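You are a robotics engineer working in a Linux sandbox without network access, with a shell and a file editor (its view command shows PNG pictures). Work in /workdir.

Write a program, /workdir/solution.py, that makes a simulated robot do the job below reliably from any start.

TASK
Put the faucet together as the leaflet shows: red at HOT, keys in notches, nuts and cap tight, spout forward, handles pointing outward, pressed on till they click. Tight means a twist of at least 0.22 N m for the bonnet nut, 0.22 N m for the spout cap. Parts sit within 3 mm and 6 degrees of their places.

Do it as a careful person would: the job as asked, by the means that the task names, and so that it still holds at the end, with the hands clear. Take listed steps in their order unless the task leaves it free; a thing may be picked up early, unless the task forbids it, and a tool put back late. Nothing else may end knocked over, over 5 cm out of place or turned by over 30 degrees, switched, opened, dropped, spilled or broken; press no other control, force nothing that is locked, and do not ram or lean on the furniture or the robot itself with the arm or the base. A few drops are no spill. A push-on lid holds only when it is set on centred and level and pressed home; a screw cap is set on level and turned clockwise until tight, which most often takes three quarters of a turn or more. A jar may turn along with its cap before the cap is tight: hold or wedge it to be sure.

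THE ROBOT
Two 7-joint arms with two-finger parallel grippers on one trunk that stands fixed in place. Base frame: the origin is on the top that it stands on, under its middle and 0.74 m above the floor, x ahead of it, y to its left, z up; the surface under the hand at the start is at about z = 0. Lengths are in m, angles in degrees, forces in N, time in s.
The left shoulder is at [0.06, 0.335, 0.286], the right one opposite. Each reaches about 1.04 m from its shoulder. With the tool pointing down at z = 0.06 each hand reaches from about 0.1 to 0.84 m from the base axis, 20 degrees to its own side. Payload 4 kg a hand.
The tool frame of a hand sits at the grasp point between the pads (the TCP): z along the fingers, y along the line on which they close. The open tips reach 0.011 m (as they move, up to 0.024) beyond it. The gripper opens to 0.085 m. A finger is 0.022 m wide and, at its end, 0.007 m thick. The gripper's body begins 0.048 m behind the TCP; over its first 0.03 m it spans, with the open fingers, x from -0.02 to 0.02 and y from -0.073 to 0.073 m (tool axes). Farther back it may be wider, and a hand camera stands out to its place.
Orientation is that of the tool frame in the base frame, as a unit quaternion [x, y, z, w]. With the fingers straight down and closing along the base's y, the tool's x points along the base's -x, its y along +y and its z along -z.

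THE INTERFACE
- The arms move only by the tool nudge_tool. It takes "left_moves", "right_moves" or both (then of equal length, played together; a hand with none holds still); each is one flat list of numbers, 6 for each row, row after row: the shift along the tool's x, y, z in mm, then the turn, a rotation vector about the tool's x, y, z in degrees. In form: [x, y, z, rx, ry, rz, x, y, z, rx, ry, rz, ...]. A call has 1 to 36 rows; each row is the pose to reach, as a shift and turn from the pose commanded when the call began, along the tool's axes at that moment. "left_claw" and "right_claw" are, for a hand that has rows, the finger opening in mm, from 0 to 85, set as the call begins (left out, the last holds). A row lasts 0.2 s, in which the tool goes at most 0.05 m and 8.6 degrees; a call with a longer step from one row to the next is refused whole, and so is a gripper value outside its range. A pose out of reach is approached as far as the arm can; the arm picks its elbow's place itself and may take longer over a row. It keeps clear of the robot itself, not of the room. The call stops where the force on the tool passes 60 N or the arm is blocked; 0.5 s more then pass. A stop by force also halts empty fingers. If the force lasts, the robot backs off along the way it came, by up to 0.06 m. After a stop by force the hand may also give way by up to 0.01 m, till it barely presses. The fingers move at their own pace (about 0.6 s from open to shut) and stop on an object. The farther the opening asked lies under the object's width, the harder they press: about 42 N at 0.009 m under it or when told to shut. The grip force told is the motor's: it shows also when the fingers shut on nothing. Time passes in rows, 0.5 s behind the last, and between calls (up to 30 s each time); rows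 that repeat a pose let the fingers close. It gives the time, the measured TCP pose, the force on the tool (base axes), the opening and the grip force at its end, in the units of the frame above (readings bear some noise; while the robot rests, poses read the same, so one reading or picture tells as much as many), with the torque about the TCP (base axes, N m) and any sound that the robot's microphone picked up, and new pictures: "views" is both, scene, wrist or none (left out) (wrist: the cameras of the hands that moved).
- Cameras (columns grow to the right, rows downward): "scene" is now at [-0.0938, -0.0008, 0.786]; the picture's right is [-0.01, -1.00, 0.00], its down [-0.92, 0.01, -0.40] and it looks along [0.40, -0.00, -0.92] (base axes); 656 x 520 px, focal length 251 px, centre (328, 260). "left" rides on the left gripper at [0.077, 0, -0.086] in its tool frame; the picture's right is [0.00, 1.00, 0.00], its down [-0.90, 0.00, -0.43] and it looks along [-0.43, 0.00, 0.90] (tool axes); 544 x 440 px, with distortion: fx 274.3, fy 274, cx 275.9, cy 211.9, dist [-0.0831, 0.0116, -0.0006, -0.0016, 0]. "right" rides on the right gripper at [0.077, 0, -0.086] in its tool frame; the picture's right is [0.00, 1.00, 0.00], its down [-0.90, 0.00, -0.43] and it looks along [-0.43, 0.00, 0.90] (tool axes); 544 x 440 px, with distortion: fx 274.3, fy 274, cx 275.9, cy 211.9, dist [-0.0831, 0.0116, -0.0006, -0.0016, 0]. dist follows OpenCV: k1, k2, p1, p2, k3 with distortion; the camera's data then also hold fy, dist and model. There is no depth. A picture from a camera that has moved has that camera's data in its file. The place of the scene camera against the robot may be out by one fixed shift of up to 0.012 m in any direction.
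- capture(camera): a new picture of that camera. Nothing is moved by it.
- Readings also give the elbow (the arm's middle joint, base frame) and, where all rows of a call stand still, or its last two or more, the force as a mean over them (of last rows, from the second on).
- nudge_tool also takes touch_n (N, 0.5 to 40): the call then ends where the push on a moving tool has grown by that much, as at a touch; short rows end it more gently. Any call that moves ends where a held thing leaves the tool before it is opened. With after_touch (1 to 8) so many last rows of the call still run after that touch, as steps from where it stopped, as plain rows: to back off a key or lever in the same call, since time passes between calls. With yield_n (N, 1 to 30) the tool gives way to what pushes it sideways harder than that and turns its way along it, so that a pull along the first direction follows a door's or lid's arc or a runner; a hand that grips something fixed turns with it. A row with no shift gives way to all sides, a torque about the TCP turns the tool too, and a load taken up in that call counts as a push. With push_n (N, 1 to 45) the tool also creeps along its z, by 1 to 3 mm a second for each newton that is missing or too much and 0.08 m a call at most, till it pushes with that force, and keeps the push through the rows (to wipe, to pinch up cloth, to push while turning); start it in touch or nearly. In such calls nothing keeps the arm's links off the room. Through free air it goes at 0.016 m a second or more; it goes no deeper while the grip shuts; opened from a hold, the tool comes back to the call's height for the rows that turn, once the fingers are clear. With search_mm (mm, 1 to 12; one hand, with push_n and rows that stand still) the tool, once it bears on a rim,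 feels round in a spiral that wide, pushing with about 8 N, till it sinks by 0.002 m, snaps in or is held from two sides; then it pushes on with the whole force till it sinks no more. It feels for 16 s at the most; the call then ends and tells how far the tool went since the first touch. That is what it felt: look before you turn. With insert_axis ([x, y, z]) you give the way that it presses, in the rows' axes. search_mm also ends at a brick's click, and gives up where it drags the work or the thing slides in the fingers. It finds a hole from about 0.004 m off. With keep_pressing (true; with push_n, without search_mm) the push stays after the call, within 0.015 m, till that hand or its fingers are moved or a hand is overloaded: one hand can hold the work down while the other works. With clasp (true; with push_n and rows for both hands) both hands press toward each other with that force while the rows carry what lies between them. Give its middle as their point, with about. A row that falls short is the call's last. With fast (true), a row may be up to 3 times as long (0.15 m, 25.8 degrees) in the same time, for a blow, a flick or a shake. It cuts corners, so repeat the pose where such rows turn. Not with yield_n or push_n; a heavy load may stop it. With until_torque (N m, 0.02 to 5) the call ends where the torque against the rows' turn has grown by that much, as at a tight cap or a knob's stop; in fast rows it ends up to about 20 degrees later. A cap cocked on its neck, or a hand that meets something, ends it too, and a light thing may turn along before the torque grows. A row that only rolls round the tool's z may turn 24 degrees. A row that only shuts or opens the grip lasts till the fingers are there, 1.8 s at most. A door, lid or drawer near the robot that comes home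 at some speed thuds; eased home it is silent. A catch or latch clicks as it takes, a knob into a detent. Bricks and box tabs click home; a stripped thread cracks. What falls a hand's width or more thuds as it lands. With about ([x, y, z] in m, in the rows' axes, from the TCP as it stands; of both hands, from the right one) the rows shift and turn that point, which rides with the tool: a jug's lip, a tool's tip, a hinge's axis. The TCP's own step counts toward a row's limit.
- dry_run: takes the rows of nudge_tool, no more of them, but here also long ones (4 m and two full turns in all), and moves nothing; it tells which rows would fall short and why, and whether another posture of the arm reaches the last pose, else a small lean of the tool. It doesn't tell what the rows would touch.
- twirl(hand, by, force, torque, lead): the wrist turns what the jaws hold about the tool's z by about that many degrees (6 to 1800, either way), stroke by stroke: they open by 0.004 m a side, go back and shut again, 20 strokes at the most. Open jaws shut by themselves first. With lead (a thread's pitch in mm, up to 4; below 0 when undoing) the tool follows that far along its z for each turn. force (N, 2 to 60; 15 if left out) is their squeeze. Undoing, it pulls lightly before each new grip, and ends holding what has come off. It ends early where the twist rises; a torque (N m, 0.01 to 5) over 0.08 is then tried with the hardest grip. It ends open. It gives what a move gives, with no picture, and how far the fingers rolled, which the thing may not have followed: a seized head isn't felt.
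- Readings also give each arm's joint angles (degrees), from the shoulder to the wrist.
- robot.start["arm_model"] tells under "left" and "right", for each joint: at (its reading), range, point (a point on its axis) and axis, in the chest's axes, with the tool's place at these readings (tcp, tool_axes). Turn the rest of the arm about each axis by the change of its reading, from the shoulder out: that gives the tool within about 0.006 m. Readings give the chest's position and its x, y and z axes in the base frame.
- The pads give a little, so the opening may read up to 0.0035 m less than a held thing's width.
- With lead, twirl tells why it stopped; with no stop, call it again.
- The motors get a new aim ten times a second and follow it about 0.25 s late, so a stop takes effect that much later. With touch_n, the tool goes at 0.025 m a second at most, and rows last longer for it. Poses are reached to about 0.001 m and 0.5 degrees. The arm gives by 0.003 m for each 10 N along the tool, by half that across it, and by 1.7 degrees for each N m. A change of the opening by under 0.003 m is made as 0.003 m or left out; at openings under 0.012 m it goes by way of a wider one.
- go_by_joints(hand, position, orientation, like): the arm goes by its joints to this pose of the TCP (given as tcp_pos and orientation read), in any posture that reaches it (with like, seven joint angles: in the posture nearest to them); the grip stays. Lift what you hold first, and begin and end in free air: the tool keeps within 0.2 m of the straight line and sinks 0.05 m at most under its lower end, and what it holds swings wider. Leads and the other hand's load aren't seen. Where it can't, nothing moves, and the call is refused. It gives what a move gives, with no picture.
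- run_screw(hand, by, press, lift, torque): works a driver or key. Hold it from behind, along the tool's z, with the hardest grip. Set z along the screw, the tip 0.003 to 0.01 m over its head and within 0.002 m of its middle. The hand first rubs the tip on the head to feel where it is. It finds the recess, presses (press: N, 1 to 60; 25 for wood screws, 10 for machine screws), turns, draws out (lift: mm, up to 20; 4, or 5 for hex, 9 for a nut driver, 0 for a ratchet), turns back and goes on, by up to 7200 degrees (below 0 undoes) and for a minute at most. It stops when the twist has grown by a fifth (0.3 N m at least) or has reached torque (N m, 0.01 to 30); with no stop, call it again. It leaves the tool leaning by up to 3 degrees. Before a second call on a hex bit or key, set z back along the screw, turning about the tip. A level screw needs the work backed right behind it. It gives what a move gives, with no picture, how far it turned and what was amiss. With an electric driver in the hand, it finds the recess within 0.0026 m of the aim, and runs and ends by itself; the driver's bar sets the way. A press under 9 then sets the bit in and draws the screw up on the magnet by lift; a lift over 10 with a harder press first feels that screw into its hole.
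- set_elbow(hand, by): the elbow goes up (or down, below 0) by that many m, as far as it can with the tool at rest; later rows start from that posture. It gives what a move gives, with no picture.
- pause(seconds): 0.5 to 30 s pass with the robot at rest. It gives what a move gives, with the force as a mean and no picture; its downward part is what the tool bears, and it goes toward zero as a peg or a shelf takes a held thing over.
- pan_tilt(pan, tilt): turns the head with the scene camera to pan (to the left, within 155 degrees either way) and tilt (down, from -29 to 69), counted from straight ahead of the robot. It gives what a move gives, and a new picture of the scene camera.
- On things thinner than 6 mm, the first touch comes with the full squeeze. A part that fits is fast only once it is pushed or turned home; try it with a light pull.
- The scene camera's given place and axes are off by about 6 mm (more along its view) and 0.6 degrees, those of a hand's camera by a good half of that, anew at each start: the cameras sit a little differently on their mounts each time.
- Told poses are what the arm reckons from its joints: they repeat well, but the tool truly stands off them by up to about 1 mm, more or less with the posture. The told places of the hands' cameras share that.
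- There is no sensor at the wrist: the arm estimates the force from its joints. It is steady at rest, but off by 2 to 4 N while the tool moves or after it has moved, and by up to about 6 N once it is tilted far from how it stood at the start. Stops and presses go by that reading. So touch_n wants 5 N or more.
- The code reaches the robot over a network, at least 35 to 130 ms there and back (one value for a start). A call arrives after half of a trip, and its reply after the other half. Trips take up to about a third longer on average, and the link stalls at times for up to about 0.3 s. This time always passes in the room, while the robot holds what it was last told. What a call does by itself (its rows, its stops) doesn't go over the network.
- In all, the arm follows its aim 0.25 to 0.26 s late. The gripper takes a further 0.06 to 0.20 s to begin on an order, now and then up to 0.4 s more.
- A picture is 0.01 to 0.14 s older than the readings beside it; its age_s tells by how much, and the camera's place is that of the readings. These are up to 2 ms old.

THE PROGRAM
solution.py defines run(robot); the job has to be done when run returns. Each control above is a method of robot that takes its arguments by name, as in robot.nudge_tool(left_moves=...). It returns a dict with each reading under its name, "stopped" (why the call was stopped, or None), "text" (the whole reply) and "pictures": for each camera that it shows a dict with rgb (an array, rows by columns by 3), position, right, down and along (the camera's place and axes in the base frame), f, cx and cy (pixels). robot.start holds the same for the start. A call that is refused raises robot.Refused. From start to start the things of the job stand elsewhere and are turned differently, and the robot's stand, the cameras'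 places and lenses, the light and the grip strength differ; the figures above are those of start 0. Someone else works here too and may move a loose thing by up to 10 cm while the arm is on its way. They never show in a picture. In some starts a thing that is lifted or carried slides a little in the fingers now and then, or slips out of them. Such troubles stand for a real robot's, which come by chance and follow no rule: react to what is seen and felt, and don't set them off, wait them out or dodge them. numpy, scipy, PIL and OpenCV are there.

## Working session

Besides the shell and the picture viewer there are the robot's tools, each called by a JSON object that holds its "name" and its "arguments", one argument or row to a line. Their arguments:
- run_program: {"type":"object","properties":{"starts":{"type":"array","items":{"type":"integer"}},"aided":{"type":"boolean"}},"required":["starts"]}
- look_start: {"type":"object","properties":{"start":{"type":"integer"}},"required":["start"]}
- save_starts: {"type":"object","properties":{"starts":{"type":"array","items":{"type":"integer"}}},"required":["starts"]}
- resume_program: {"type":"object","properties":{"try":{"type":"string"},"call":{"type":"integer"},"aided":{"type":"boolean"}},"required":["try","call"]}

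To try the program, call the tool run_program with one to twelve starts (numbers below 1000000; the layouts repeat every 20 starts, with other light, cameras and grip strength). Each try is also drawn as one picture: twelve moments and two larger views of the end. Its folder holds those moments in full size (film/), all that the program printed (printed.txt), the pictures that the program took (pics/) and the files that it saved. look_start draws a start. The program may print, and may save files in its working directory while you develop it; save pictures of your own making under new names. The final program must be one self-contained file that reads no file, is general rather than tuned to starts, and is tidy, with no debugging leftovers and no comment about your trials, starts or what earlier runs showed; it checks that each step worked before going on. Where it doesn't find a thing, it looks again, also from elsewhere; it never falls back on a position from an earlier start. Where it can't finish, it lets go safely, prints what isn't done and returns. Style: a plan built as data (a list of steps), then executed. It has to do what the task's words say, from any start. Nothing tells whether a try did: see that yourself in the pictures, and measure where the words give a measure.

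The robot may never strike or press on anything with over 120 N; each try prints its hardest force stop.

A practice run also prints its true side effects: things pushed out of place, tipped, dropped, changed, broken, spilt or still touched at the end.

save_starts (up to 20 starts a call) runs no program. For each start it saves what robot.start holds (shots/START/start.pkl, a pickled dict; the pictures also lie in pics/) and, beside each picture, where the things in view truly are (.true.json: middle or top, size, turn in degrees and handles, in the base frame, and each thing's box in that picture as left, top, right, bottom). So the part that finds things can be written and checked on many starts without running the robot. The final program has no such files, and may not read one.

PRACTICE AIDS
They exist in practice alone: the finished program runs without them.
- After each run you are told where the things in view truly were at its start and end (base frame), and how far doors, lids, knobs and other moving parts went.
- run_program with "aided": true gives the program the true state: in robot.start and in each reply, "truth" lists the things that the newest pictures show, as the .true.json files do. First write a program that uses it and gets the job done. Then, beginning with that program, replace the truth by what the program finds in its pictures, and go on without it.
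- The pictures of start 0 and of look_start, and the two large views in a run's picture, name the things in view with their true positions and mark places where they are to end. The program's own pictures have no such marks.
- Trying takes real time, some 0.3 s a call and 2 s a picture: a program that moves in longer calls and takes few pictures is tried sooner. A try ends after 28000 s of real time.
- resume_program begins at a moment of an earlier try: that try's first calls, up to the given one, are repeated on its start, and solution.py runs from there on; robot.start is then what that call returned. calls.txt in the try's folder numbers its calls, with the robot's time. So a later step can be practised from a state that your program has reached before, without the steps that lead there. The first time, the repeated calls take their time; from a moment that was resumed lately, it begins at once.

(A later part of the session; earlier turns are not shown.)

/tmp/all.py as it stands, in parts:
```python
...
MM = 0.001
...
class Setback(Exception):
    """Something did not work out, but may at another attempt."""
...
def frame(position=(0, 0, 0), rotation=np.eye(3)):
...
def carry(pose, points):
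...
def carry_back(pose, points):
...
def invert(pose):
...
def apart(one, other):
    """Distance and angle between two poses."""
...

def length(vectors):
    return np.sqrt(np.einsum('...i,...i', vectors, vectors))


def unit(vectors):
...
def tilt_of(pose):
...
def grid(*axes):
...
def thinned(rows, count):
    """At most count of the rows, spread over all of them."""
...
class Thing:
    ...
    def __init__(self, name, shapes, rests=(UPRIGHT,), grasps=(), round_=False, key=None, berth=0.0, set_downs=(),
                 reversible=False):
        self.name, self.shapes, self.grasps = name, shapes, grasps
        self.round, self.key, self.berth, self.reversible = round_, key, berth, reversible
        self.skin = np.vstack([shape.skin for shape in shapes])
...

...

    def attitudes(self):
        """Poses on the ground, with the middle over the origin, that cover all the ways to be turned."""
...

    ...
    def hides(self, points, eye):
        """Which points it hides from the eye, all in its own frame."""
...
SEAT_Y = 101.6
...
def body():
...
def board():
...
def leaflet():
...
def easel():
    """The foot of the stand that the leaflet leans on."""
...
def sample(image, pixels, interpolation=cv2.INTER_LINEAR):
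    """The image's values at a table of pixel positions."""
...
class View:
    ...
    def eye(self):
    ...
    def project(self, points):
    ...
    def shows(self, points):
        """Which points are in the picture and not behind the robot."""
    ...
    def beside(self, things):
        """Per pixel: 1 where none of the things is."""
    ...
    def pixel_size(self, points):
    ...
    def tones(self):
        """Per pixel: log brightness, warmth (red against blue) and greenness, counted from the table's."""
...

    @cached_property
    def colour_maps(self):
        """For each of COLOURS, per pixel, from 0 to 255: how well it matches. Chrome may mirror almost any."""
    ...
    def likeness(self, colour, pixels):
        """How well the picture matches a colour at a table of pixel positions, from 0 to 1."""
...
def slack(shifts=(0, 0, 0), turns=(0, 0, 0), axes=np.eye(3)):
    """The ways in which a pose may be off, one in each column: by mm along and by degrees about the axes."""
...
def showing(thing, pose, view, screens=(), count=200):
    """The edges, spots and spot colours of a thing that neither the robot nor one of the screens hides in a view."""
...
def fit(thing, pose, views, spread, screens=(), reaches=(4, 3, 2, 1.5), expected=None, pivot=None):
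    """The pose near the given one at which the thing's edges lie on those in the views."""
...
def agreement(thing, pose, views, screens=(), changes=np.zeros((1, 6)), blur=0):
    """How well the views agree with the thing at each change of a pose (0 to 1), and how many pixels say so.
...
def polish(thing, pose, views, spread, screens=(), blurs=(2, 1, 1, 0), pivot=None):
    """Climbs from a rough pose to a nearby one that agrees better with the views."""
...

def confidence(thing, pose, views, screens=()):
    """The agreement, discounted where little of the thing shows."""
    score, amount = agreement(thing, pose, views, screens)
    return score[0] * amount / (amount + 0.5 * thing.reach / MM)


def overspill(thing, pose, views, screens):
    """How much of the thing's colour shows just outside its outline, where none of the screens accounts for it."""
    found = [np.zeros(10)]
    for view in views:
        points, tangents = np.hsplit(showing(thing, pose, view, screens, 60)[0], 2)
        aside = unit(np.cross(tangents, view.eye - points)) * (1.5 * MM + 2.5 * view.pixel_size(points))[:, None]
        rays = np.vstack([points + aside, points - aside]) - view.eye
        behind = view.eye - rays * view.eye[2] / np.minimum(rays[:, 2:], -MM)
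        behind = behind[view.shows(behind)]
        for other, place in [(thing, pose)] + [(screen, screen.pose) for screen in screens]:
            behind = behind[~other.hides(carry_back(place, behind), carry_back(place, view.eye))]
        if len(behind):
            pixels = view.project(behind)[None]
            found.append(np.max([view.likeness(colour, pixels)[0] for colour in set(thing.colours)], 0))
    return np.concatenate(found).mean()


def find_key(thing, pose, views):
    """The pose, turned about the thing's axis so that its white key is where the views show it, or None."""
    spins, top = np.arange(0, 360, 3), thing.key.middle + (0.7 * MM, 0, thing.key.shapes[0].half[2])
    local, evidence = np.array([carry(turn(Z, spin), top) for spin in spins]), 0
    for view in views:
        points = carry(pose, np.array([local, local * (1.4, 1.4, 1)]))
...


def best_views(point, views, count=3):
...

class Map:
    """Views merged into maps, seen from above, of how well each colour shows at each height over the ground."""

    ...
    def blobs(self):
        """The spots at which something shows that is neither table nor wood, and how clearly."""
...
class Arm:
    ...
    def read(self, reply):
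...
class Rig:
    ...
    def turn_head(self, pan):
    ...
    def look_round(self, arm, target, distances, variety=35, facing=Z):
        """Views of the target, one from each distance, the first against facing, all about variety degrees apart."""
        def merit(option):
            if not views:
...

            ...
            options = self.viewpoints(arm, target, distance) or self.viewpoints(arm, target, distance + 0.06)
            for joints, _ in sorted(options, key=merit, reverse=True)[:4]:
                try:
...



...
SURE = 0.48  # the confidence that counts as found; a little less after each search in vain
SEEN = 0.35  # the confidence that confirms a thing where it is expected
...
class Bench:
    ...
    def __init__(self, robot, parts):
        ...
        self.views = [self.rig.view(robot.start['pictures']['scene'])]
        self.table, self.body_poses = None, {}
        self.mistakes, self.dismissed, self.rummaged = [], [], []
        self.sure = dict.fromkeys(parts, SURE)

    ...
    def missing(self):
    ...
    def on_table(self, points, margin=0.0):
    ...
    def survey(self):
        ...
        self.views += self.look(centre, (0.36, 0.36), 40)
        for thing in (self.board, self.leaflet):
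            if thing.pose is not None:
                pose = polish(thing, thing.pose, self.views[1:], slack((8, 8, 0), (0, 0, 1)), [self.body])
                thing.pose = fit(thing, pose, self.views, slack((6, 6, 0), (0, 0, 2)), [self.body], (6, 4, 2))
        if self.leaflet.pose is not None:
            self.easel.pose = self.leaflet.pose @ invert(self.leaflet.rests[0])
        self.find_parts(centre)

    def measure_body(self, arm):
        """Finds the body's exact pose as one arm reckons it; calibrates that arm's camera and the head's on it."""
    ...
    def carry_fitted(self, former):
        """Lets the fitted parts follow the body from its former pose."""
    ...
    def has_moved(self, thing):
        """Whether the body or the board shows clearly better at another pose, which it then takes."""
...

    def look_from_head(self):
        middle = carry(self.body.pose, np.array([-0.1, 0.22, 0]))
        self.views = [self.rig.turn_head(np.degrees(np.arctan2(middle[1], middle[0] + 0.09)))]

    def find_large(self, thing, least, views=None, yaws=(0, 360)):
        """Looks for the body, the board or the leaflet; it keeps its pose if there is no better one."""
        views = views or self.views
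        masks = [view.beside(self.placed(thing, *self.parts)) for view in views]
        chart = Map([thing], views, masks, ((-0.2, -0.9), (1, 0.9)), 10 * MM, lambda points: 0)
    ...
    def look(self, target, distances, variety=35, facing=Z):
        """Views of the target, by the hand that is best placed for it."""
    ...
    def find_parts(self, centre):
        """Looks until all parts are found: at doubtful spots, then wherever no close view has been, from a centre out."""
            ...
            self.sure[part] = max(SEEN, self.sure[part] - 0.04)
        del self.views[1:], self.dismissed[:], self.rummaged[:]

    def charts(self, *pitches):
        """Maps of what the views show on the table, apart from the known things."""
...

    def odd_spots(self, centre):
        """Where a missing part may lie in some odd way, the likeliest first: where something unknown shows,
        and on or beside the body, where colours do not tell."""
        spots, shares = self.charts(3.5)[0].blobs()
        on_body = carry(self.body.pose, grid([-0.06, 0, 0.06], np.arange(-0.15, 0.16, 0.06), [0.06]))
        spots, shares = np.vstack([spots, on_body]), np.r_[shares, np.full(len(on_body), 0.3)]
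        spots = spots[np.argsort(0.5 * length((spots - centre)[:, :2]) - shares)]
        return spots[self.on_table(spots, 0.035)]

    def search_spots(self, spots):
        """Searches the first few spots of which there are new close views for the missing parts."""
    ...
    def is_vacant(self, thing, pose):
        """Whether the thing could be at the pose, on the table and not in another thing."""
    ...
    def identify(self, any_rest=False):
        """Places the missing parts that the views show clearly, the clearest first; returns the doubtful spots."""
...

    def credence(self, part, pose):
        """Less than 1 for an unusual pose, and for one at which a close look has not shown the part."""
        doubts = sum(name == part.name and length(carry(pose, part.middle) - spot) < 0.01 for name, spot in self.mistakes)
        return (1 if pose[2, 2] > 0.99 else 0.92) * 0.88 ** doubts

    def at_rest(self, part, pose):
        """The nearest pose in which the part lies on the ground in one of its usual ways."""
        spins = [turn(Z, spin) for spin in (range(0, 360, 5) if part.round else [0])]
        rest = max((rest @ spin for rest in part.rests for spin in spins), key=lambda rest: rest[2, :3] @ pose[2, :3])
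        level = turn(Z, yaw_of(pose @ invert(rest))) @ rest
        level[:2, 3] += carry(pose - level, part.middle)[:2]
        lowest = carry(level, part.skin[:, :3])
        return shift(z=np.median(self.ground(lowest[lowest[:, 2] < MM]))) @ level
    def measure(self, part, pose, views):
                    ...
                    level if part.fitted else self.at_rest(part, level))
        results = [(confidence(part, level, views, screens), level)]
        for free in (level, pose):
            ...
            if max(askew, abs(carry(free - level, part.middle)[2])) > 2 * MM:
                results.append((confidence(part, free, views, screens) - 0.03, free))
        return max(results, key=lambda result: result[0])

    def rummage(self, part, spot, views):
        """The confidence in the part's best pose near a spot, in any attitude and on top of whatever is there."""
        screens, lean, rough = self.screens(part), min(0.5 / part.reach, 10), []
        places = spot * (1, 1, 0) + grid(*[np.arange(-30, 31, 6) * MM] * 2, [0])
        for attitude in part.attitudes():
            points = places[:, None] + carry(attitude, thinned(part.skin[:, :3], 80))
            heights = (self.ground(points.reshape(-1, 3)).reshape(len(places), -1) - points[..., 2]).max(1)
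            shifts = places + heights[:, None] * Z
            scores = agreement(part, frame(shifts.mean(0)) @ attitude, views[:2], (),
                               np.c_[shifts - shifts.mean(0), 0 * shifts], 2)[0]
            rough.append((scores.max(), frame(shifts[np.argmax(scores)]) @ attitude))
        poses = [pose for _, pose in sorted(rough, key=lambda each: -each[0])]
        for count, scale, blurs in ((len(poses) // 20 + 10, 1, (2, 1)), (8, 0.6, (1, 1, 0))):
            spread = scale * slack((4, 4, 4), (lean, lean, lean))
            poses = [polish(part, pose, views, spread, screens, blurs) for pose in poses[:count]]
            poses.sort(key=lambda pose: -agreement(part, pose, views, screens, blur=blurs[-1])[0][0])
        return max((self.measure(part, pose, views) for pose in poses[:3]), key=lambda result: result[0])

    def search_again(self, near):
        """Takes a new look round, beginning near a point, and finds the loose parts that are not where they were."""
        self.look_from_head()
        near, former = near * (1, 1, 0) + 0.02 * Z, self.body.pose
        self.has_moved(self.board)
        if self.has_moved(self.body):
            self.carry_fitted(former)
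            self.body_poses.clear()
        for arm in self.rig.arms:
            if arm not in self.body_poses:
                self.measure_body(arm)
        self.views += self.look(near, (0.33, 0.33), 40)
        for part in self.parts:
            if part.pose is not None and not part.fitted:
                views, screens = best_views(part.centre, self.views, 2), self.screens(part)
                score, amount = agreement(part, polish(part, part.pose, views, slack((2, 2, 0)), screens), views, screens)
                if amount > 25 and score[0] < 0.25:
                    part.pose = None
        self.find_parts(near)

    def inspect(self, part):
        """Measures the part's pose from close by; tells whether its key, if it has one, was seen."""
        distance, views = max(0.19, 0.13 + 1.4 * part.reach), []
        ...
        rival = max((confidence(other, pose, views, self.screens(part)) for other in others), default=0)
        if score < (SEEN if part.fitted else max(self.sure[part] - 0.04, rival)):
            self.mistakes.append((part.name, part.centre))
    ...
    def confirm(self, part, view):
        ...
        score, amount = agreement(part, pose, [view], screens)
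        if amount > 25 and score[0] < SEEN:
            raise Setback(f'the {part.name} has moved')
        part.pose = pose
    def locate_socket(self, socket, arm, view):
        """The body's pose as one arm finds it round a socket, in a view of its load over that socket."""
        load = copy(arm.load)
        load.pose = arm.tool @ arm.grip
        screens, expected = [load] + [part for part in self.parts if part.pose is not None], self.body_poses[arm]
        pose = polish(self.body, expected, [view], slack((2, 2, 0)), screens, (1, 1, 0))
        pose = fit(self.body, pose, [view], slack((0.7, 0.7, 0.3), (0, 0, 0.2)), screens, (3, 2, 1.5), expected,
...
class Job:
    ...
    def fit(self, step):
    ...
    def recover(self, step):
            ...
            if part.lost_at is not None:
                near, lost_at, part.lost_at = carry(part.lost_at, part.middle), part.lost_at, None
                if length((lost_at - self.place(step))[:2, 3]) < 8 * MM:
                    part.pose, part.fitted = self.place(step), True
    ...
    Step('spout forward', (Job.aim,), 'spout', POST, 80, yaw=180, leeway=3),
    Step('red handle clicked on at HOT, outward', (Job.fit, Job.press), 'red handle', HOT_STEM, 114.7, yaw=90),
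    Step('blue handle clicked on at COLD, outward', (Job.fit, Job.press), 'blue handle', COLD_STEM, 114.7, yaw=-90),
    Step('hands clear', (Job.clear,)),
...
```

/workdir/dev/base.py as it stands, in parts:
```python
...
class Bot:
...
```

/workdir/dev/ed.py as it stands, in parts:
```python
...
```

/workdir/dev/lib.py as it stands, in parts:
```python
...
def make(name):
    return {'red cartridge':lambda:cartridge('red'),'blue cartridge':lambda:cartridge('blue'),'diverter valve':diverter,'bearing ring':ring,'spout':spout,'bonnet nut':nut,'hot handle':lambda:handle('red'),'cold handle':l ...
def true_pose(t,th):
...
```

```bash
cd /workdir && cat > /tmp/e3.py <<'E'
exec(open('/workdir/dev/ed.py').read())
between('e',"def overspill(","def find_key(",'''def overspill(thing, pose, views, screens):
    """How much of the thing's main colour shows just outside its outline, where no screen accounts for it."""
    found = [np.zeros(10)]
    for view in views if thing.colour != 'chrome' else ():
        points, tangents = np.hsplit(showing(thing, pose, view, screens, 60)[0], 2)
        aside = unit(np.cross(tangents, view.eye - points)) * (1.5 * MM + 2.5 * view.pixel_size(points))[:, None]
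        rays = np.vstack([points + aside, points - aside]) - view.eye
        behind = view.eye - rays * view.eye[2] / np.minimum(rays[:, 2:], -MM)
        behind = behind[view.shows(behind)]
        for other, place in [(thing, pose)] + [(screen, screen.pose) for screen in screens]:
            behind = behind[~other.hides(carry_back(place, behind), carry_back(place, view.eye))]
        if len(behind):
            found.append(view.likeness(thing.colour, view.project(behind)[None])[0])
    return np.concatenate(found).mean()


def merit(thing, pose, views, screens, blur=0):
    """The confidence, less what speaks for there being more of the thing than its outline holds."""
    return confidence(thing, pose, views, screens, blur) - max(overspill(thing, pose, views, screens) - 0.12, 0)


''')
sub('e','''def confidence(thing, pose, views, screens=()):''','''def confidence(thing, pose, views, screens=(), blur=0):''')
sub('e',"score, amount = agreement(thing, pose, views, screens)\n    return score[0] *","score, amount = agreement(thing, pose, views, screens, blur=blur)\n    return score[0] *")
sub('b',"        self.name, self.shapes, self.grasps = name, shapes, grasps\n","        self.name, self.shapes, self.grasps, self.colour = name, shapes, grasps, shapes[0].colour\n")
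sub('b','''    def attitudes(self):''','''    def at(self, pose):
        """A likeness of the thing at another pose."""
        other = copy(self)
        other.pose = pose
        return other

    def attitudes(self):''')
sub('h','''        load = copy(arm.load)
        load.pose = arm.tool @ arm.grip
        screens, expected = [load] + [part for part in self.parts if part.pose is not None], self.body_poses[arm]
''','''        screens = [arm.load.at(arm.tool @ arm.grip)] + [part for part in self.parts if part.pose is not None]
        expected = self.body_poses[arm]
''')
sub('g',"def merit(option)","def worth(option)"); sub('g',"key=merit,","key=worth,")
sub('h',"results = [(confidence(part, level, views, screens), level)]","results = [(merit(part, level, views, screens), level)]")
sub('h',"results.append((confidence(part, free, views, screens) - 0.03, free))","results.append((merit(part, free, views, screens) - 0.03, free))")
between('h',"    def rummage(","    def inspect(",'''    def rummage(self, part, spot, views):
        """The confidence in the part's best pose near a spot, in any attitude and on top of whatever is there."""
        screens, lean, rough = self.screens(part), min(0.5 / part.reach, 10), []
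        places, tops = spot * (1, 1, 0) + grid(*[np.arange(-30, 31, 6) * MM] * 2, [0]), Relief(screens, spot)
        for attitude in part.attitudes():
            points = places[:, None] + carry(attitude, thinned(part.skin[:, :3], 80))
            ground = self.ground(points.reshape(-1, 3)).reshape(len(places), -1)
            low, high = ((floor - points[..., 2]).max(1)[:, None] * Z for floor in (ground, tops.at(points)))
            shifts = np.vstack([places + low, (places + high)[high[:, 2] > low[:, 2] + 5 * MM]])
            scores = agreement(part, frame(shifts.mean(0)) @ attitude, views[:2], (),
                               np.c_[shifts - shifts.mean(0), 0 * shifts], 2)[0]
            pose = frame(shifts[np.argmax(scores)]) @ attitude
            rough.append((scores.max() - overspill(part, pose, views[:2], screens), pose))
        poses = [pose for _, pose in sorted(rough, key=lambda each: -each[0])]
        for count, scale, blurs in ((len(poses) // 20 + 10, 1, (2, 1)), (8, 0.6, (1, 1, 0))):
            spread = scale * slack((4, 4, 4), (lean, lean, lean))
            poses = [polish(part, pose, views, spread, screens, blurs) for pose in poses[:count]]
            poses.sort(key=lambda pose: 0.2 * self.is_vacant(part, pose) + merit(part, pose, views, screens, blurs[-1]),
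                       reverse=True)
        return max((self.measure(part, pose, views) for pose in poses[:3]),
                   key=lambda result: 0.2 * self.is_vacant(part, result[1]) + result[0])

    def find_changes(self):
        """Per pixel of the head's view: 1 where it differs from an earlier one and no known thing accounts for that,
        0 where it does not, and -1 where that cannot be told."""
        view = self.views[0]
        changes = np.full(view.rgb.shape[:2], -1, np.float32)
        for earlier, poses in self.overviews:
            if apart(earlier.told, view.told)[1] < 0.05:
                moved = [thing.at(pose) for thing, former in poses.items() if not is_near(thing.pose, former)
                         for pose in (thing.pose, former) if pose is not None]
                bare = cv2.erode(np.uint8(np.minimum(view.robot_depth, earlier.robot_depth) > 2), np.ones((9, 9)))
                told = (bare & view.beside(moved) & (1 - view.beside([self.table]))) > 0
                changes[told] = np.maximum(changes, view.differs_from(earlier))[told]
        return changes

    def changed_spots(self):
        """Where the largest of the changes lie, on the table or on top of something."""
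        view, spots = self.views[0], []
        _, _, stats, middles = cv2.connectedComponentsWithStats(cv2.dilate(np.uint8(self.changes > 0), np.ones((3, 3))))
        for index in 1 + np.argsort(-stats[1:, cv2.CC_STAT_AREA])[:4]:
            ray = view.pose[:3, :3] @ np.r_[(middles[index] - view.middle) / view.focal, 1]
            points = view.eye + ray * (np.arange(0.015, 0.18, 0.005)[:, None] - view.eye[2]) / ray[2]
            gaps = self.room.gaps(np.c_[points, np.zeros(len(points))])
            under = np.flatnonzero(gaps < 0)
            points, gaps = (rows[under.max(initial=-1) + 1:] for rows in (points, gaps))
            spots += [*points[:1], *points[gaps < 0.015][-1:]]
        return [spot for i, spot in enumerate(spots) if all(length(spot - other) > 0.03 for other in spots[:i])]

    def search_again(self, near):
        """Takes a new look round, beginning near a point, and finds the loose parts that are not where they were."""
        self.look_from_head()
        near, former = near * (1, 1, 0) + 0.02 * Z, self.body.pose
        self.has_moved(self.board)
        if self.has_moved(self.body):
            self.carry_fitted(former)
            self.body_poses.clear()
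        for arm in self.rig.arms:
            if arm not in self.body_poses:
                self.measure_body(arm)
        self.views += self.look(near, (0.33, 0.33), 40)
        for part in self.parts:
            if part.pose is not None and (not part.fitted or part.lost_at is not None):
                views, screens = best_views(part.centre, self.views, 2), self.screens(part)
                pose = polish(part, part.pose, views, slack((2, 2, 0)), screens)
                score, amount = agreement(part, pose, views, screens)
                if score[0] < SURE if part.fitted else amount > 25 and score[0] < 0.25:
                    part.pose, part.fitted = None, False
            part.lost_at = None
        self.changes = self.find_changes()
        for spot in self.changed_spots():
            if self.missing():
                self.views += self.look(spot, (0.22, 0.22), 50)
                self.identify()
                self.search_spots([spot])
        self.find_parts(near)

''')
sub('h','''        del self.views[1:], self.dismissed[:], self.rummaged[:]
''','''        self.overviews[1:] = self.overviews[1:][-2:]
        self.overviews.append((self.views[0], {thing: thing.pose for thing in self.room.things}))
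        del self.views[1:], self.dismissed[:], self.rummaged[:]
''')
sub('h',"        self.mistakes, self.dismissed, self.rummaged = [], [], []\n","        self.mistakes, self.dismissed, self.rummaged, self.overviews = [], [], [], []\n        self.changes = self.find_changes()\n")
between('h',"    def credence(","    def at_rest(",'''    def credence(self, part, pose):
        """A factor for the confidence in a new find. It is less for an unusual pose, for one at which a close look has
        not shown the part, and where the head sees no change; it is more where the head sees one."""
        centre, view = carry(pose, part.middle), self.views[0]
        doubts = sum(name == part.name and length(centre - spot) < 0.01 for name, spot in self.mistakes)
        edges, spots, _ = showing(part, pose, view, self.screens(part))
        points = np.vstack([centre, spots, edges[:, :3]])
        changes = sample(self.changes, view.project(points)[None], cv2.INTER_NEAREST)
        news = np.interp(changes[changes >= 0].mean(), (0.1, 0.5), (0.6, 1.3)) if np.sum(changes >= 0) > 40 else 1
        return news * (1 if pose[2, 2] > 0.99 else 0.92) * 0.88 ** doubts

''')
between('h',"    def odd_spots(","    def search_spots(",'''    def odd_spots(self, centre):
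        """Where a missing part may lie in some odd way, the likeliest first: where something unknown shows,
        and at the sockets."""
        spots, shares = self.charts(3.5)[0].blobs()
        sockets = carry(self.body.pose, grid([0], [-SEAT_Y * MM, 0, SEAT_Y * MM], [0.11]))
        spots, shares = np.vstack([spots, sockets]), np.r_[shares, np.full(len(sockets), 0.2)]
        spots = spots[np.argsort(0.5 * length((spots - centre)[:, :2]) - shares)]
        return spots[self.on_table(spots, 0.035)]

''')
sub('h',"        if score < (SEEN if part.fitted else max(self.sure[part] - 0.04, rival)):","        if score < (SEEN if part.fitted else max(self.sure[part] / max(self.credence(part, pose), 1.1), rival)):")
sub('h',"        if amount > 25 and score[0] < SEEN:\n            raise Setback(f'the {part.name} has moved')","        if amount > 25 and score[0] < SEEN * (1 if tilt_of(pose) < 30 else 0.6):\n            raise Setback(f'the {part.name} has moved')")
sub('k','''                near, lost_at, part.lost_at = carry(part.lost_at, part.middle), part.lost_at, None
                if length((lost_at - self.place(step))[:2, 3]) < 8 * MM:''','''                near = carry(part.lost_at, part.middle)
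                if part.name == step.part and length((part.lost_at - self.place(step))[:2, 3]) < 8 * MM:''')
sub('a','''def length(vectors):''','''def is_near(one, other):
    """Whether two poses are both known and hardly differ."""
    return one is not None and other is not None and np.all(np.less(apart(one, other), (4 * MM, 10)))


def length(vectors):''')
sub('d','''    @cached_property
    def colour_maps''','''    def differs_from(self, other):
        """Per pixel: 1 where the picture differs from another one that was taken from the same place."""
        change = self.tones() - other.tones()
        change -= cv2.resize(cv2.medianBlur(cv2.resize(change, None, fx=0.1, fy=0.1), 5), self.size.tolist())
        differs = np.uint8(length(change * np.float32([1, 1, 2])) > 0.13)
        return cv2.morphologyEx(differs, cv2.MORPH_OPEN, np.ones((2, 2)))

    @cached_property
    def colour_maps''')
sub('e','''class Map:''','''class Relief:
    """The heights of the things' tops round a point."""
    PITCH, CELLS = 2 * MM, 160

    def __init__(self, things, centre):
        self.corner, self.heights = centre[:2] - self.PITCH * self.CELLS / 2, np.zeros((self.CELLS, self.CELLS))
        for thing in things:
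            points = carry(thing.pose, thing.skin[:, :3])
            np.maximum.at(self.heights, self.cells(points), np.where(points[:, 2] < 0.18, points[:, 2], 0))
        self.heights = cv2.morphologyEx(self.heights, cv2.MORPH_CLOSE, np.ones((3, 3)))

    def cells(self, points):
        places = np.clip((points[..., :2] - self.corner) / self.PITCH, 0, self.CELLS - 1).astype(int)
        return places[..., 0], places[..., 1]

    def at(self, points):
        return self.heights[self.cells(points)]


class Map:''')
E
python3 /tmp/e3.py; cat > /tmp/t68.py <<'E'
exec(open('/workdir/dev/lib.py').read())
import re
NM={'red handle':'hot handle','blue handle':'cold handle','diverter':'diverter valve'}
ims=[]
for run in sorted(glob.glob('/workdir/runs/017_start*')):
    R=Replay(os.path.basename(run)); b=R.b; sc=[k for k in range(len(R.S)) if R.S[k]['cam']=='scene']
    ends=[int(m[1]) for l in open(run+'/trace.txt') if (m:=re.search(r'found; missing .* v(\d+)',l))]
    for n,(i,e) in enumerate(zip(sc,ends)):
        if e+1>=len(R.S): break
        v=R.view(i); R.state(min(i+2,e)); b.views=[v]
        if n:
            b.changes=b.find_changes(); sp=b.changed_spots(); miss=[p.name for p in b.missing()]
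            T=R.S[i+1]['truth']; tr=[np.array(t['centre']) for m in set(miss) for t in T.get(NM.get(m,m),[]) if all(length(np.array(t['centre'])-p.centre)>.008 for p in b.parts if p.pose is not None)]
            if miss or sp: print(run[-7:],i,miss,'true',[(t*1000).round().astype(int).tolist() for t in tr],'spots',[(s*1000).round().astype(int).tolist() for s in sp])
        R.state(e+1); b.overviews[1:]=b.overviews[1:][-2:]; b.overviews.append((v,{t:t.pose for t in b.room.things}))
E
python3 /tmp/t68.py 2>&1 | tr -d "'" | sed 's/, /,/g' | cut -c1-200
```

```text
_start0 15 [red cartridge] true [[296,-235,61]] spots []
_start0 27 [] true [] spots [[358,-160,80],[339,-154,110],[165,-151,15],[155,-145,45],[289,-204,50]]
_start0 43 [blue cartridge] true [[339,-207,81]] spots [[342,-216,75],[337,-249,120],[165,-151,15],[177,332,35],[164,317,70]]
_start0 59 [bonnet nut] true [[170,-369,20]] spots [[157,-361,15],[106,-289,175],[298,45,15],[281,42,50],[165,-151,15],[348,-240,75]]
_start0 79 [bonnet nut,bonnet nut] true [[256,-198,12],[170,-369,20]] spots [[255,-195,15],[157,-362,15],[107,-289,175],[298,46,15],[281,44,50],[344,-164,110]]
_start0 90 [] true [] spots [[157,-362,15],[107,-289,175],[293,49,15],[273,46,55],[345,-164,110],[329,-158,135],[361,43,15]]
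_start0 98 [] true [] spots [[350,-164,110],[333,-158,135],[340,-348,85],[364,44,15]]
_start1 15 [red cartridge] true [[66,27,9]] spots []
_start1 28 [] true [] spots [[387,-213,130],[110,-84,15]]
_start1 33 [] true [] spots [[385,-210,135],[110,-84,15],[-104,-399,15]]
_start1 38 [] true [] spots [[385,-211,135],[400,-322,90],[109,-82,15],[-104,-399,15]]
_start1 51 [blue cartridge] true [[377,-296,103]] spots [[384,-307,85],[-105,-396,15],[371,-262,55],[353,25,15]]
_start1 65 [] true [] spots [[388,-321,95],[-105,-396,15],[371,-262,55],[537,-165,15]]
_start1 77 [bonnet nut] true [[444,3,21]] spots [[440,-3,15],[389,30,15],[403,-337,75],[379,-320,110],[371,-262,55]]
_start1 89 [bonnet nut] true [[569,-176,12]] spots [[562,-179,15],[341,113,15],[321,108,50],[384,-211,135],[415,-20,15]]
_start1 109 [diverter] true [[179,-135,7]] spots [[170,-135,15],[340,116,15],[321,111,50],[386,-210,120],[416,-20,15]]
_start1 126 [diverter] true [[179,-135,7]] spots [[171,-135,15],[340,116,15],[320,111,50],[386,-209,130],[413,-19,15]]
_start1 133 [] true [] spots [[159,-136,15],[385,-210,140],[386,-206,100],[385,-305,75]]
start13 15 [red cartridge] true [[750,465,12]] spots []
start13 26 [] true [] spots [[450,-89,15],[643,506,15],[726,402,15],[440,80,15]]
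start13 31 [] true [] spots [[449,-88,15],[641,507,15],[725,403,15],[440,81,15]]
start13 36 [] true [] spots [[449,-87,15],[642,505,15],[724,403,15],[440,83,15]]
start13 41 [] true [] spots [[-40,30,100],[-47,31,175]]
start13 49 [blue cartridge] true [[292,209,10]] spots [[290,202,15],[334,130,95],[478,-98,40],[455,-93,70]]
start13 59 [] true [] spots [[162,-96,15],[280,184,15],[317,226,15],[-41,30,100],[-47,31,175]]
start13 85 [bonnet nut] true [[538,311,21]] spots [[280,183,15],[160,-109,15],[316,226,15],[531,324,15]]
start13 97 [bonnet nut] true [[388,6,12]] spots [[380,-3,15],[460,68,55],[280,183,15],[415,182,75]]
start13 106 [bonnet nut,diverter] true [[347,520,20],[294,472,7]] spots [[325,495,15],[459,64,55],[161,-110,15],[414,181,75]]
start13 115 [] true [] spots [[459,74,55],[373,-21,15],[326,496,15],[407,186,75]]
start13 121 [] true [] spots [[369,-18,15],[325,496,15],[-41,31,100],[-47,32,175]]
start13 127 [] true [] spots [[263,56,100]]
start13 147 [] true [] spots [[412,129,55],[342,117,155],[387,164,75],[336,151,150],[427,530,15]]
start15 15 [red cartridge] true [[299,-39,20]] spots []
start15 28 [red cartridge,blue cartridge] true [[574,-452,9],[233,92,18]] spots [[229,86,15],[562,-453,15],[278,-50,15],[405,-369,80],[384,-354,110]]
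start15 45 [bonnet nut] true [[447,-88,19]] spots [[432,-88,15],[278,-49,15],[215,91,15],[388,49,15],[369,47,45]]
start15 65 [bonnet nut] true [[396,111,21]] spots [[396,114,15],[416,-87,15],[278,-50,15],[215,89,15]]
start15 70 [bonnet nut] true [[396,111,21]] spots [[398,114,15],[414,-88,15],[311,57,40],[404,13,15]]
start15 90 [diverter] true [[492,95,7]] spots [[413,-88,15],[479,92,15],[386,-254,130],[327,65,15],[306,61,55]]
start15 107 [diverter] true [[492,95,7]] spots [[479,91,15],[398,-266,135],[432,129,30],[365,129,15]]
start17 28 [red cartridge,diverter] true [[182,102,14],[195,-12,29]] spots [[177,92,15]]
start17 45 [red cartridge] true [[182,102,14]] spots [[178,92,15]]
start17 66 [blue cartridge] true [[255,-313,9]] spots [[176,93,15],[248,-310,15],[327,-64,15],[416,-184,75],[388,-175,115]]
start17 84 [bonnet nut] true [[372,0,21]] spots [[177,91,15],[344,-2,15],[328,-2,45],[327,-65,15],[234,-326,15]]
start17 104 [bonnet nut] true [[255,-348,12]] spots [[247,-349,15],[201,79,15],[331,-61,15],[378,-41,15]]
start17 120 [diverter] true [[349,-35,16]] spots [[348,-43,15],[197,-15,15],[204,74,35],[236,-329,15]]
start19 14 [red cartridge] true [[623,330,9]] spots []
start19 34 [blue cartridge] true [[92,-52,9]] spots [[88,-60,15],[68,-51,100],[589,319,15],[541,298,70],[8,316,80],[2,297,125],[280,337,15]]
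start19 54 [bonnet nut] true [[345,-1,121]] spots [[335,-7,110],[76,-61,15],[59,-52,95],[517,99,15],[591,316,15],[543,295,70]]
start19 64 [bonnet nut] true [[345,-1,121]] spots [[337,-6,110],[76,-60,15],[59,-52,95],[591,319,15],[542,298,70],[8,314,85],[2,297,125]]
start19 72 [bonnet nut] true [[345,-1,121]] spots [[337,-5,110],[76,-61,15],[59,-52,95],[8,315,80],[2,296,125],[210,-173,75],[186,-159,130]]
start19 85 [bonnet nut] true [[345,-1,121]] spots [[8,314,80],[2,297,120],[556,198,15]]
_start3 14 [red cartridge] true [[349,-25,83]] spots []
_start3 30 [blue cartridge] true [[117,97,10]] spots [[207,139,15],[447,176,35],[109,109,15],[273,235,40]]
_start3 44 [blue cartridge] true [[389,-191,103]] spots [[207,143,15],[447,173,35],[273,235,40],[329,141,20],[307,135,60]]
_start3 56 [bonnet nut] true [[329,155,21]] spots [[206,140,15],[447,176,35],[273,235,40],[237,343,15]]
_start3 76 [] true [] spots [[85,95,15],[388,-167,130],[296,155,15],[278,148,50],[383,-62,75],[367,-59,100]]
_start3 84 [diverter] true [[476,34,7]] spots [[466,35,15],[389,-166,125],[293,161,15],[392,-264,125]]
_start3 101 [diverter] true [[476,34,7]] spots [[467,36,15],[390,-168,140],[295,162,15],[306,120,15]]
_start3 107 [] true [] spots [[392,-264,125],[403,-78,75],[372,-72,120],[445,35,15]]
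_start3 112 [] true [] spots [[403,-78,75],[372,-72,120],[23,292,175]]
_start3 117 [] true [] spots [[23,292,175]]
_start3 125 [bearing ring] true [[192,105,11]] spots [[182,98,15],[90,118,15],[403,-78,75],[372,-72,120],[23,292,175]]
_start3 137 [spout] true [[412,29,59]] spots [[474,134,15],[529,96,75],[556,29,120],[549,231,110]]
_start7 15 [red cartridge] true [[298,154,21]] spots []
_start7 31 [blue cartridge] true [[340,-256,63]] spots [[345,-258,55],[280,163,15],[405,-220,90]]
_start7 47 [bonnet nut] true [] spots [[393,-11,110],[279,163,15],[350,206,15],[415,-239,75],[383,-223,120]]
_start7 56 [bonnet nut] true [] spots [[391,-11,115],[282,164,15],[414,-239,75],[382,-223,120],[520,438,65]]
_start7 72 [bonnet nut] true [] spots [[393,-13,110],[347,198,15],[414,-239,75],[383,-223,120],[402,-118,140]]
_start7 80 [bonnet nut] true [] spots []
_start8 14 [red cartridge] true [[283,111,40]] spots []
_start8 26 [blue cartridge] true [[394,-185,103]] spots [[403,-196,75],[385,-188,100],[267,351,15],[251,336,50],[424,435,15],[208,91,15]]
_start8 40 [] true [] spots [[383,-204,100],[404,-116,130],[386,-111,155],[385,-5,90],[207,91,15]]
_start8 52 [bonnet nut] true [[377,136,21]] spots [[377,124,15],[404,-115,130],[385,-110,155],[213,-74,15],[374,-193,75]]
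_start8 64 [bonnet nut] true [[526,-115,12]] spots [[513,-116,15],[404,-92,155],[374,102,15],[387,-105,85],[213,-74,15]]
_start8 84 [diverter] true [[482,91,7]] spots [[466,85,15],[385,-111,140],[371,102,15],[384,-104,95]]
_start8 94 [diverter] true [[482,91,7]] spots [[466,87,15],[384,-110,120],[370,102,15],[375,-219,75]]
_start8 101 [diverter] true [[482,91,7]] spots [[466,86,15],[374,-215,75],[406,-115,120],[384,-109,150],[386,-105,90]]
_start8 108 [diverter] true [[482,91,7]] spots [[405,-112,130],[386,-107,155],[388,-102,95]]
_start8 115 [] true [] spots [[337,-179,35]]
_start8 125 [] true [] spots [[564,-120,15],[176,262,15],[407,-113,125],[384,-107,155],[338,-185,30]]
_start8 132 [bearing ring] true [[581,-118,4]] spots [[565,-120,15],[176,261,15],[397,354,15],[385,-102,95]]
_start8 144 [spout] true [[338,380,37]] spots [[402,326,15],[265,421,15],[386,-109,85],[564,-120,15]]
_start8 159 [] true [] spots [[309,-230,15],[361,340,15],[565,-120,15],[248,401,15]]
_start8 166 [spout cap] true [[301,-228,20]] spots [[207,-165,15],[311,-229,15],[355,340,15],[247,401,15]]
```

```bash
cd /workdir && cat > /tmp/t69.py <<'E'
exec(open('/workdir/dev/lib.py').read())
import re
ims=[]
for run,want in (('017_start0',(79,)),('017_start3',(30,56)),('017_start19',(54,)),('017_start13',(85,)),('017_start8',(84,))):
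    R=Replay(run); b=R.b; sc=[k for k in range(len(R.S)) if R.S[k]['cam']=='scene']
    ends=[int(m[1]) for l in open(R.d+'/trace.txt') if (m:=re.search(r'found; missing .* v(\d+)',l))]
    for n,(i,e) in enumerate(zip(sc,ends)):
        if e+1>=len(R.S): break
        v=R.view(i); R.state(min(i+2,e)); b.views=[v]
        if i in want:
            c=b.find_changes(); im=np.clip(v.rgb*1.3,0,255).astype(np.uint8); im[c<0]//=2; im[c>0]=(255,0,255)
            x,y=v.project(carry(b.body.pose,np.array([-.1,.15,0]))).astype(int); ims.append(cv2.resize(im[y-75:y+85,x-110:x+110],None,fx=2,fy=2,interpolation=cv2.INTER_NEAREST))
        R.state(e+1); b.overviews[1:]=b.overviews[1:][-2:]; b.overviews.append((v,{t:t.pose for t in b.room.things}))
save('/tmp/a.png',tiles(ims,3))
E
python3 /tmp/t69.py
```

```text
(no output)
```

View /tmp/a.png

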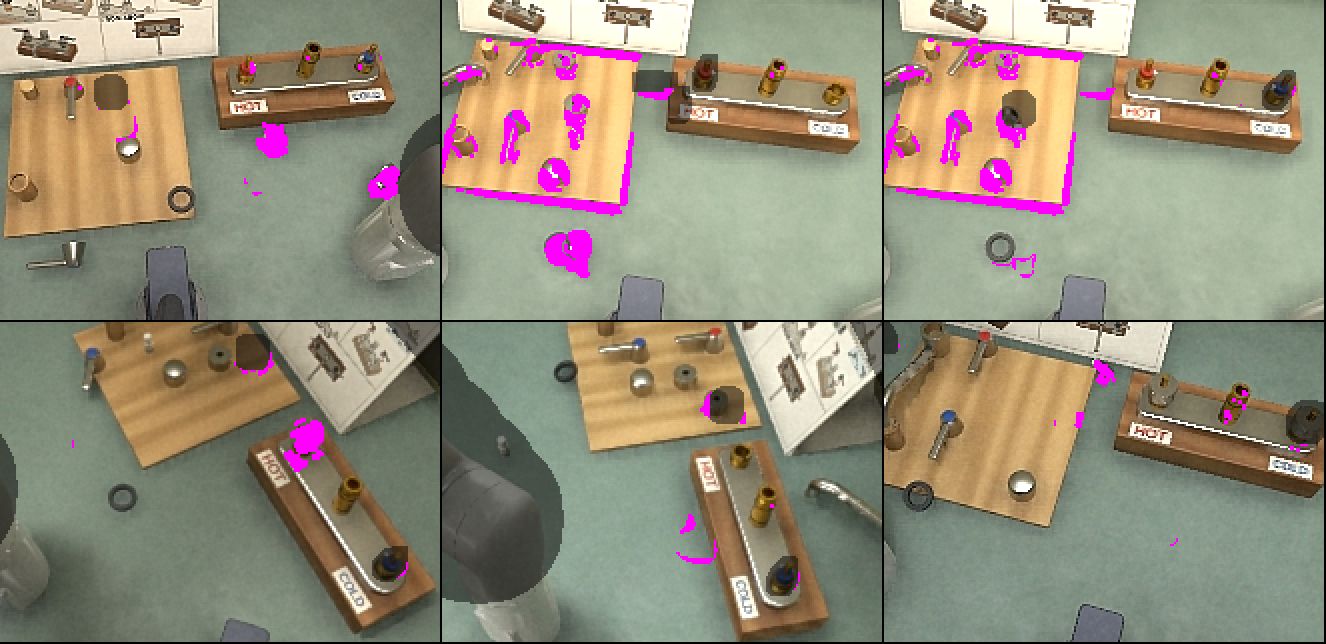

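```bash
cd /workdir && cat > /tmp/e4.py <<'E'
exec(open('/workdir/dev/ed.py').read())
between('d',"    def differs_from(","    @cached_property",'''    def differs_from(self, other):
        """Per pixel: how much the picture differs from one taken from the same place; 1 is more than a shadow does."""
        change = self.tones() - other.tones()
        change -= cv2.resize(cv2.medianBlur(cv2.resize(change, None, fx=0.1, fy=0.1), 5), self.size.tolist())
        return cv2.morphologyEx(length(change / np.float32([0.24, 0.14, 0.06])), cv2.MORPH_OPEN, np.ones((2, 2)))

''')
sub('h','''"""Per pixel of the head's view: 1 where it differs from an earlier one and no known thing accounts for that,
        0 where it does not, and -1 where that cannot be told."""''','''"""Per pixel of the head's view: how much it differs from the earlier ones; -1 where that says nothing,
        as the robot is there or a thing is known to have come or gone."""''')
sub('h','''        _, _, stats, middles = cv2.connectedComponentsWithStats(cv2.dilate(np.uint8(self.changes > 0), np.ones((3, 3))))
        for index in 1 + np.argsort(-stats[1:, cv2.CC_STAT_AREA])[:4]:
''','''        _, labels, _, middles = cv2.connectedComponentsWithStats(cv2.dilate(np.uint8(self.changes > 1), np.ones((3, 3))))
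        strengths = np.bincount(labels.ravel(), np.clip(self.changes - 0.5, 0, 3).ravel()) * (np.arange(len(middles)) > 0)
        for index in np.argsort(-strengths)[:min(4, np.sum(strengths > 12))]:
''')
sub('h',"        news = np.interp(changes[changes >= 0].mean(), (0.1, 0.5), (0.6, 1.3)) if np.sum(changes >= 0) > 40 else 1\n","        news = np.interp(np.mean(changes[changes >= 0] > 1), (0.1, 0.5), (0.6, 1.3)) if np.sum(changes >= 0) > 40 else 1\n")
between('h',"    def look_from_head(","    def find_large(",'''    def look_from_head(self):
        """Starts the views anew with one of the whole work, always from the same side."""
        if self.pan is None:
            middle = carry(self.body.pose, np.array([-0.1, 0.22, 0]))
            self.pan = np.degrees(np.arctan2(middle[1], middle[0] + 0.09))
        self.views = [self.rig.turn_head(self.pan)]

''')
sub('h',"        self.table, self.body_poses = None, {}\n","        self.table, self.pan, self.body_poses = None, None, {}\n")
sub('h','''        for thing in (self.board, self.leaflet):
            if thing.pose is not None:
                pose = polish(thing, thing.pose, self.views[1:], slack((8, 8, 0), (0, 0, 1)), [self.body])
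                thing.pose = fit(thing, pose, self.views, slack((6, 6, 0), (0, 0, 2)), [self.body], (6, 4, 2))
        if self.leaflet.pose is not None:
            self.easel.pose = self.leaflet.pose @ invert(self.leaflet.rests[0])
        self.find_parts(centre)
''','''        self.measure_furniture()
        self.find_parts(centre)

    def measure_furniture(self):
        for thing in (self.board, self.leaflet):
            if thing.pose is not None:
                pose = polish(thing, thing.pose, self.views, slack((8, 8, 0), (0, 0, 1)), [self.body])
                thing.pose = fit(thing, pose, self.views, slack((6, 6, 0), (0, 0, 2)), [self.body], (6, 4, 2))
        if self.leaflet.pose is not None:
            self.easel.pose = self.leaflet.pose @ invert(self.leaflet.rests[0])
''')
sub('h','''        self.views += self.look(near, (0.33, 0.33), 40)
        for part''','''        self.views += self.look(near, (0.33, 0.33), 40)
        self.measure_furniture()
        for part''')
E
python3 /tmp/e4.py; cat > /tmp/t70.py <<'E'
exec(open('/workdir/dev/lib.py').read())
import re
NM={'red handle':'hot handle','blue handle':'cold handle','diverter':'diverter valve'}
for run in sorted(glob.glob('/workdir/runs/017_start*')):
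    R=Replay(os.path.basename(run)); b=R.b; sc=[k for k in range(len(R.S)) if R.S[k]['cam']=='scene']
    ends=[int(m[1]) for l in open(run+'/trace.txt') if (m:=re.search(r'found; missing .* v(\d+)',l))]
    out=[]; E=[]
    for n,(i,e) in enumerate(zip(sc,ends)):
        if e+1>=len(R.S): break
        v=R.view(i); st=min(i+2,e); V=R.views([i+1,st]) if n else []; R.state(st); b.views=[v]+V
        if n:
            old=b.board.pose,b.leaflet.pose; b.measure_furniture(); fur=b.board.pose,b.leaflet.pose
            E.append('%.0f/%.0f'%tuple(1000*length(carry(o-f,t.middle)) for o,f,t in zip(old,fur,(b.board,b.leaflet))))
        if n>1:
            b.changes=b.find_changes(); sp=b.changed_spots(); miss=[p.name for p in b.missing()]
            T=R.S[i+1]['truth']; tr=[np.array(t['centre']) for m in set(miss) for t in T.get(NM.get(m,m),[]) if all(length(np.array(t['centre'])-p.centre)>.008 for p in b.parts if p.pose is not None)]
            out.append(f"{i}:"+','.join(str(next((k for k,s in enumerate(sp) if length((s-t)[:2])<.03),'MISS')) for t in tr)+f'/{len(sp)}')
        R.state(e+1)
        if n: b.board.pose,b.leaflet.pose=fur
        b.overviews[1:]=b.overviews[1:][-2:]
        if n: b.overviews.append((v,{t:t.pose for t in b.room.things}))
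    print(run[-7:],*out,'| moved',*E)
E
python3 /tmp/t70.py
```

```text
_start0 27:/2 43:0/1 59:0/2 79:2,0/3 90:/2 98:/2 | moved 1/1 0/1 0/1 0/1 1/1 0/1 1/2
_start1 28:/1 33:/1 38:/1 43:/1 51:0/3 65:/2 77:0/2 89:0/2 109:0/2 126:0/2 133:/2 | moved 0/3 0/7 0/1 0/2 0/1 2/3 2/3 1/1 2/5 0/0 3/7 1/2
start13 26:/1 31:/1 36:/1 41:/1 49:0/2 59:/2 85:1/2 97:0/3 106:0,2/4 115:/4 121:/2 127:/2 147:/5 | moved 0/1 0/1 0/2 0/2 0/2 0/6 3/4 0/1 1/2 1/1 1/1 1/1 1/1 6/1
start15 28:0,1/2 45:0/1 65:0/3 70:0/3 90:0/3 107:0/1 | moved 2/0 4/2 2/1 2/1 2/0 2/2 2/2
start17 45:MISS/0 66:0/2 84:1/4 104:1/2 120:1/2 | moved 18/3 13/2 4/1 12/1 13/1 10/1
start19 34:0/4 54:0/3 64:0/3 72:0/3 85:1/4 | moved 0/5 1/2 0/1 1/1 1/3 0/1
_start3 30:0/3 44:0/3 56:0/5 76:/1 84:0/3 101:MISS/4 107:/2 112:/2 117:/2 125:0/4 137:0/3 | moved 7/0 13/8 9/2 12/7 10/2 11/1 10/6 13/1 13/1 13/1 13/8 12/8
_start7 31:1/3 47:/3 56:/3 72:/3 80:/2 | moved 1/7 8/1 2/1 2/1 3/1 4/7
_start8 26:0/2 40:/2 52:0/1 64:0/2 84:0/1 94:0/2 101:0/3 108:0/2 115:/0 125:/1 132:0/1 144:MISS/4 159:/4 166:1/4 | moved 0/0 1/2 0/3 1/6 0/1 1/1 1/1 1/1 1/1 1/1 0/1 0/1 1/2 1/1 0/2
```

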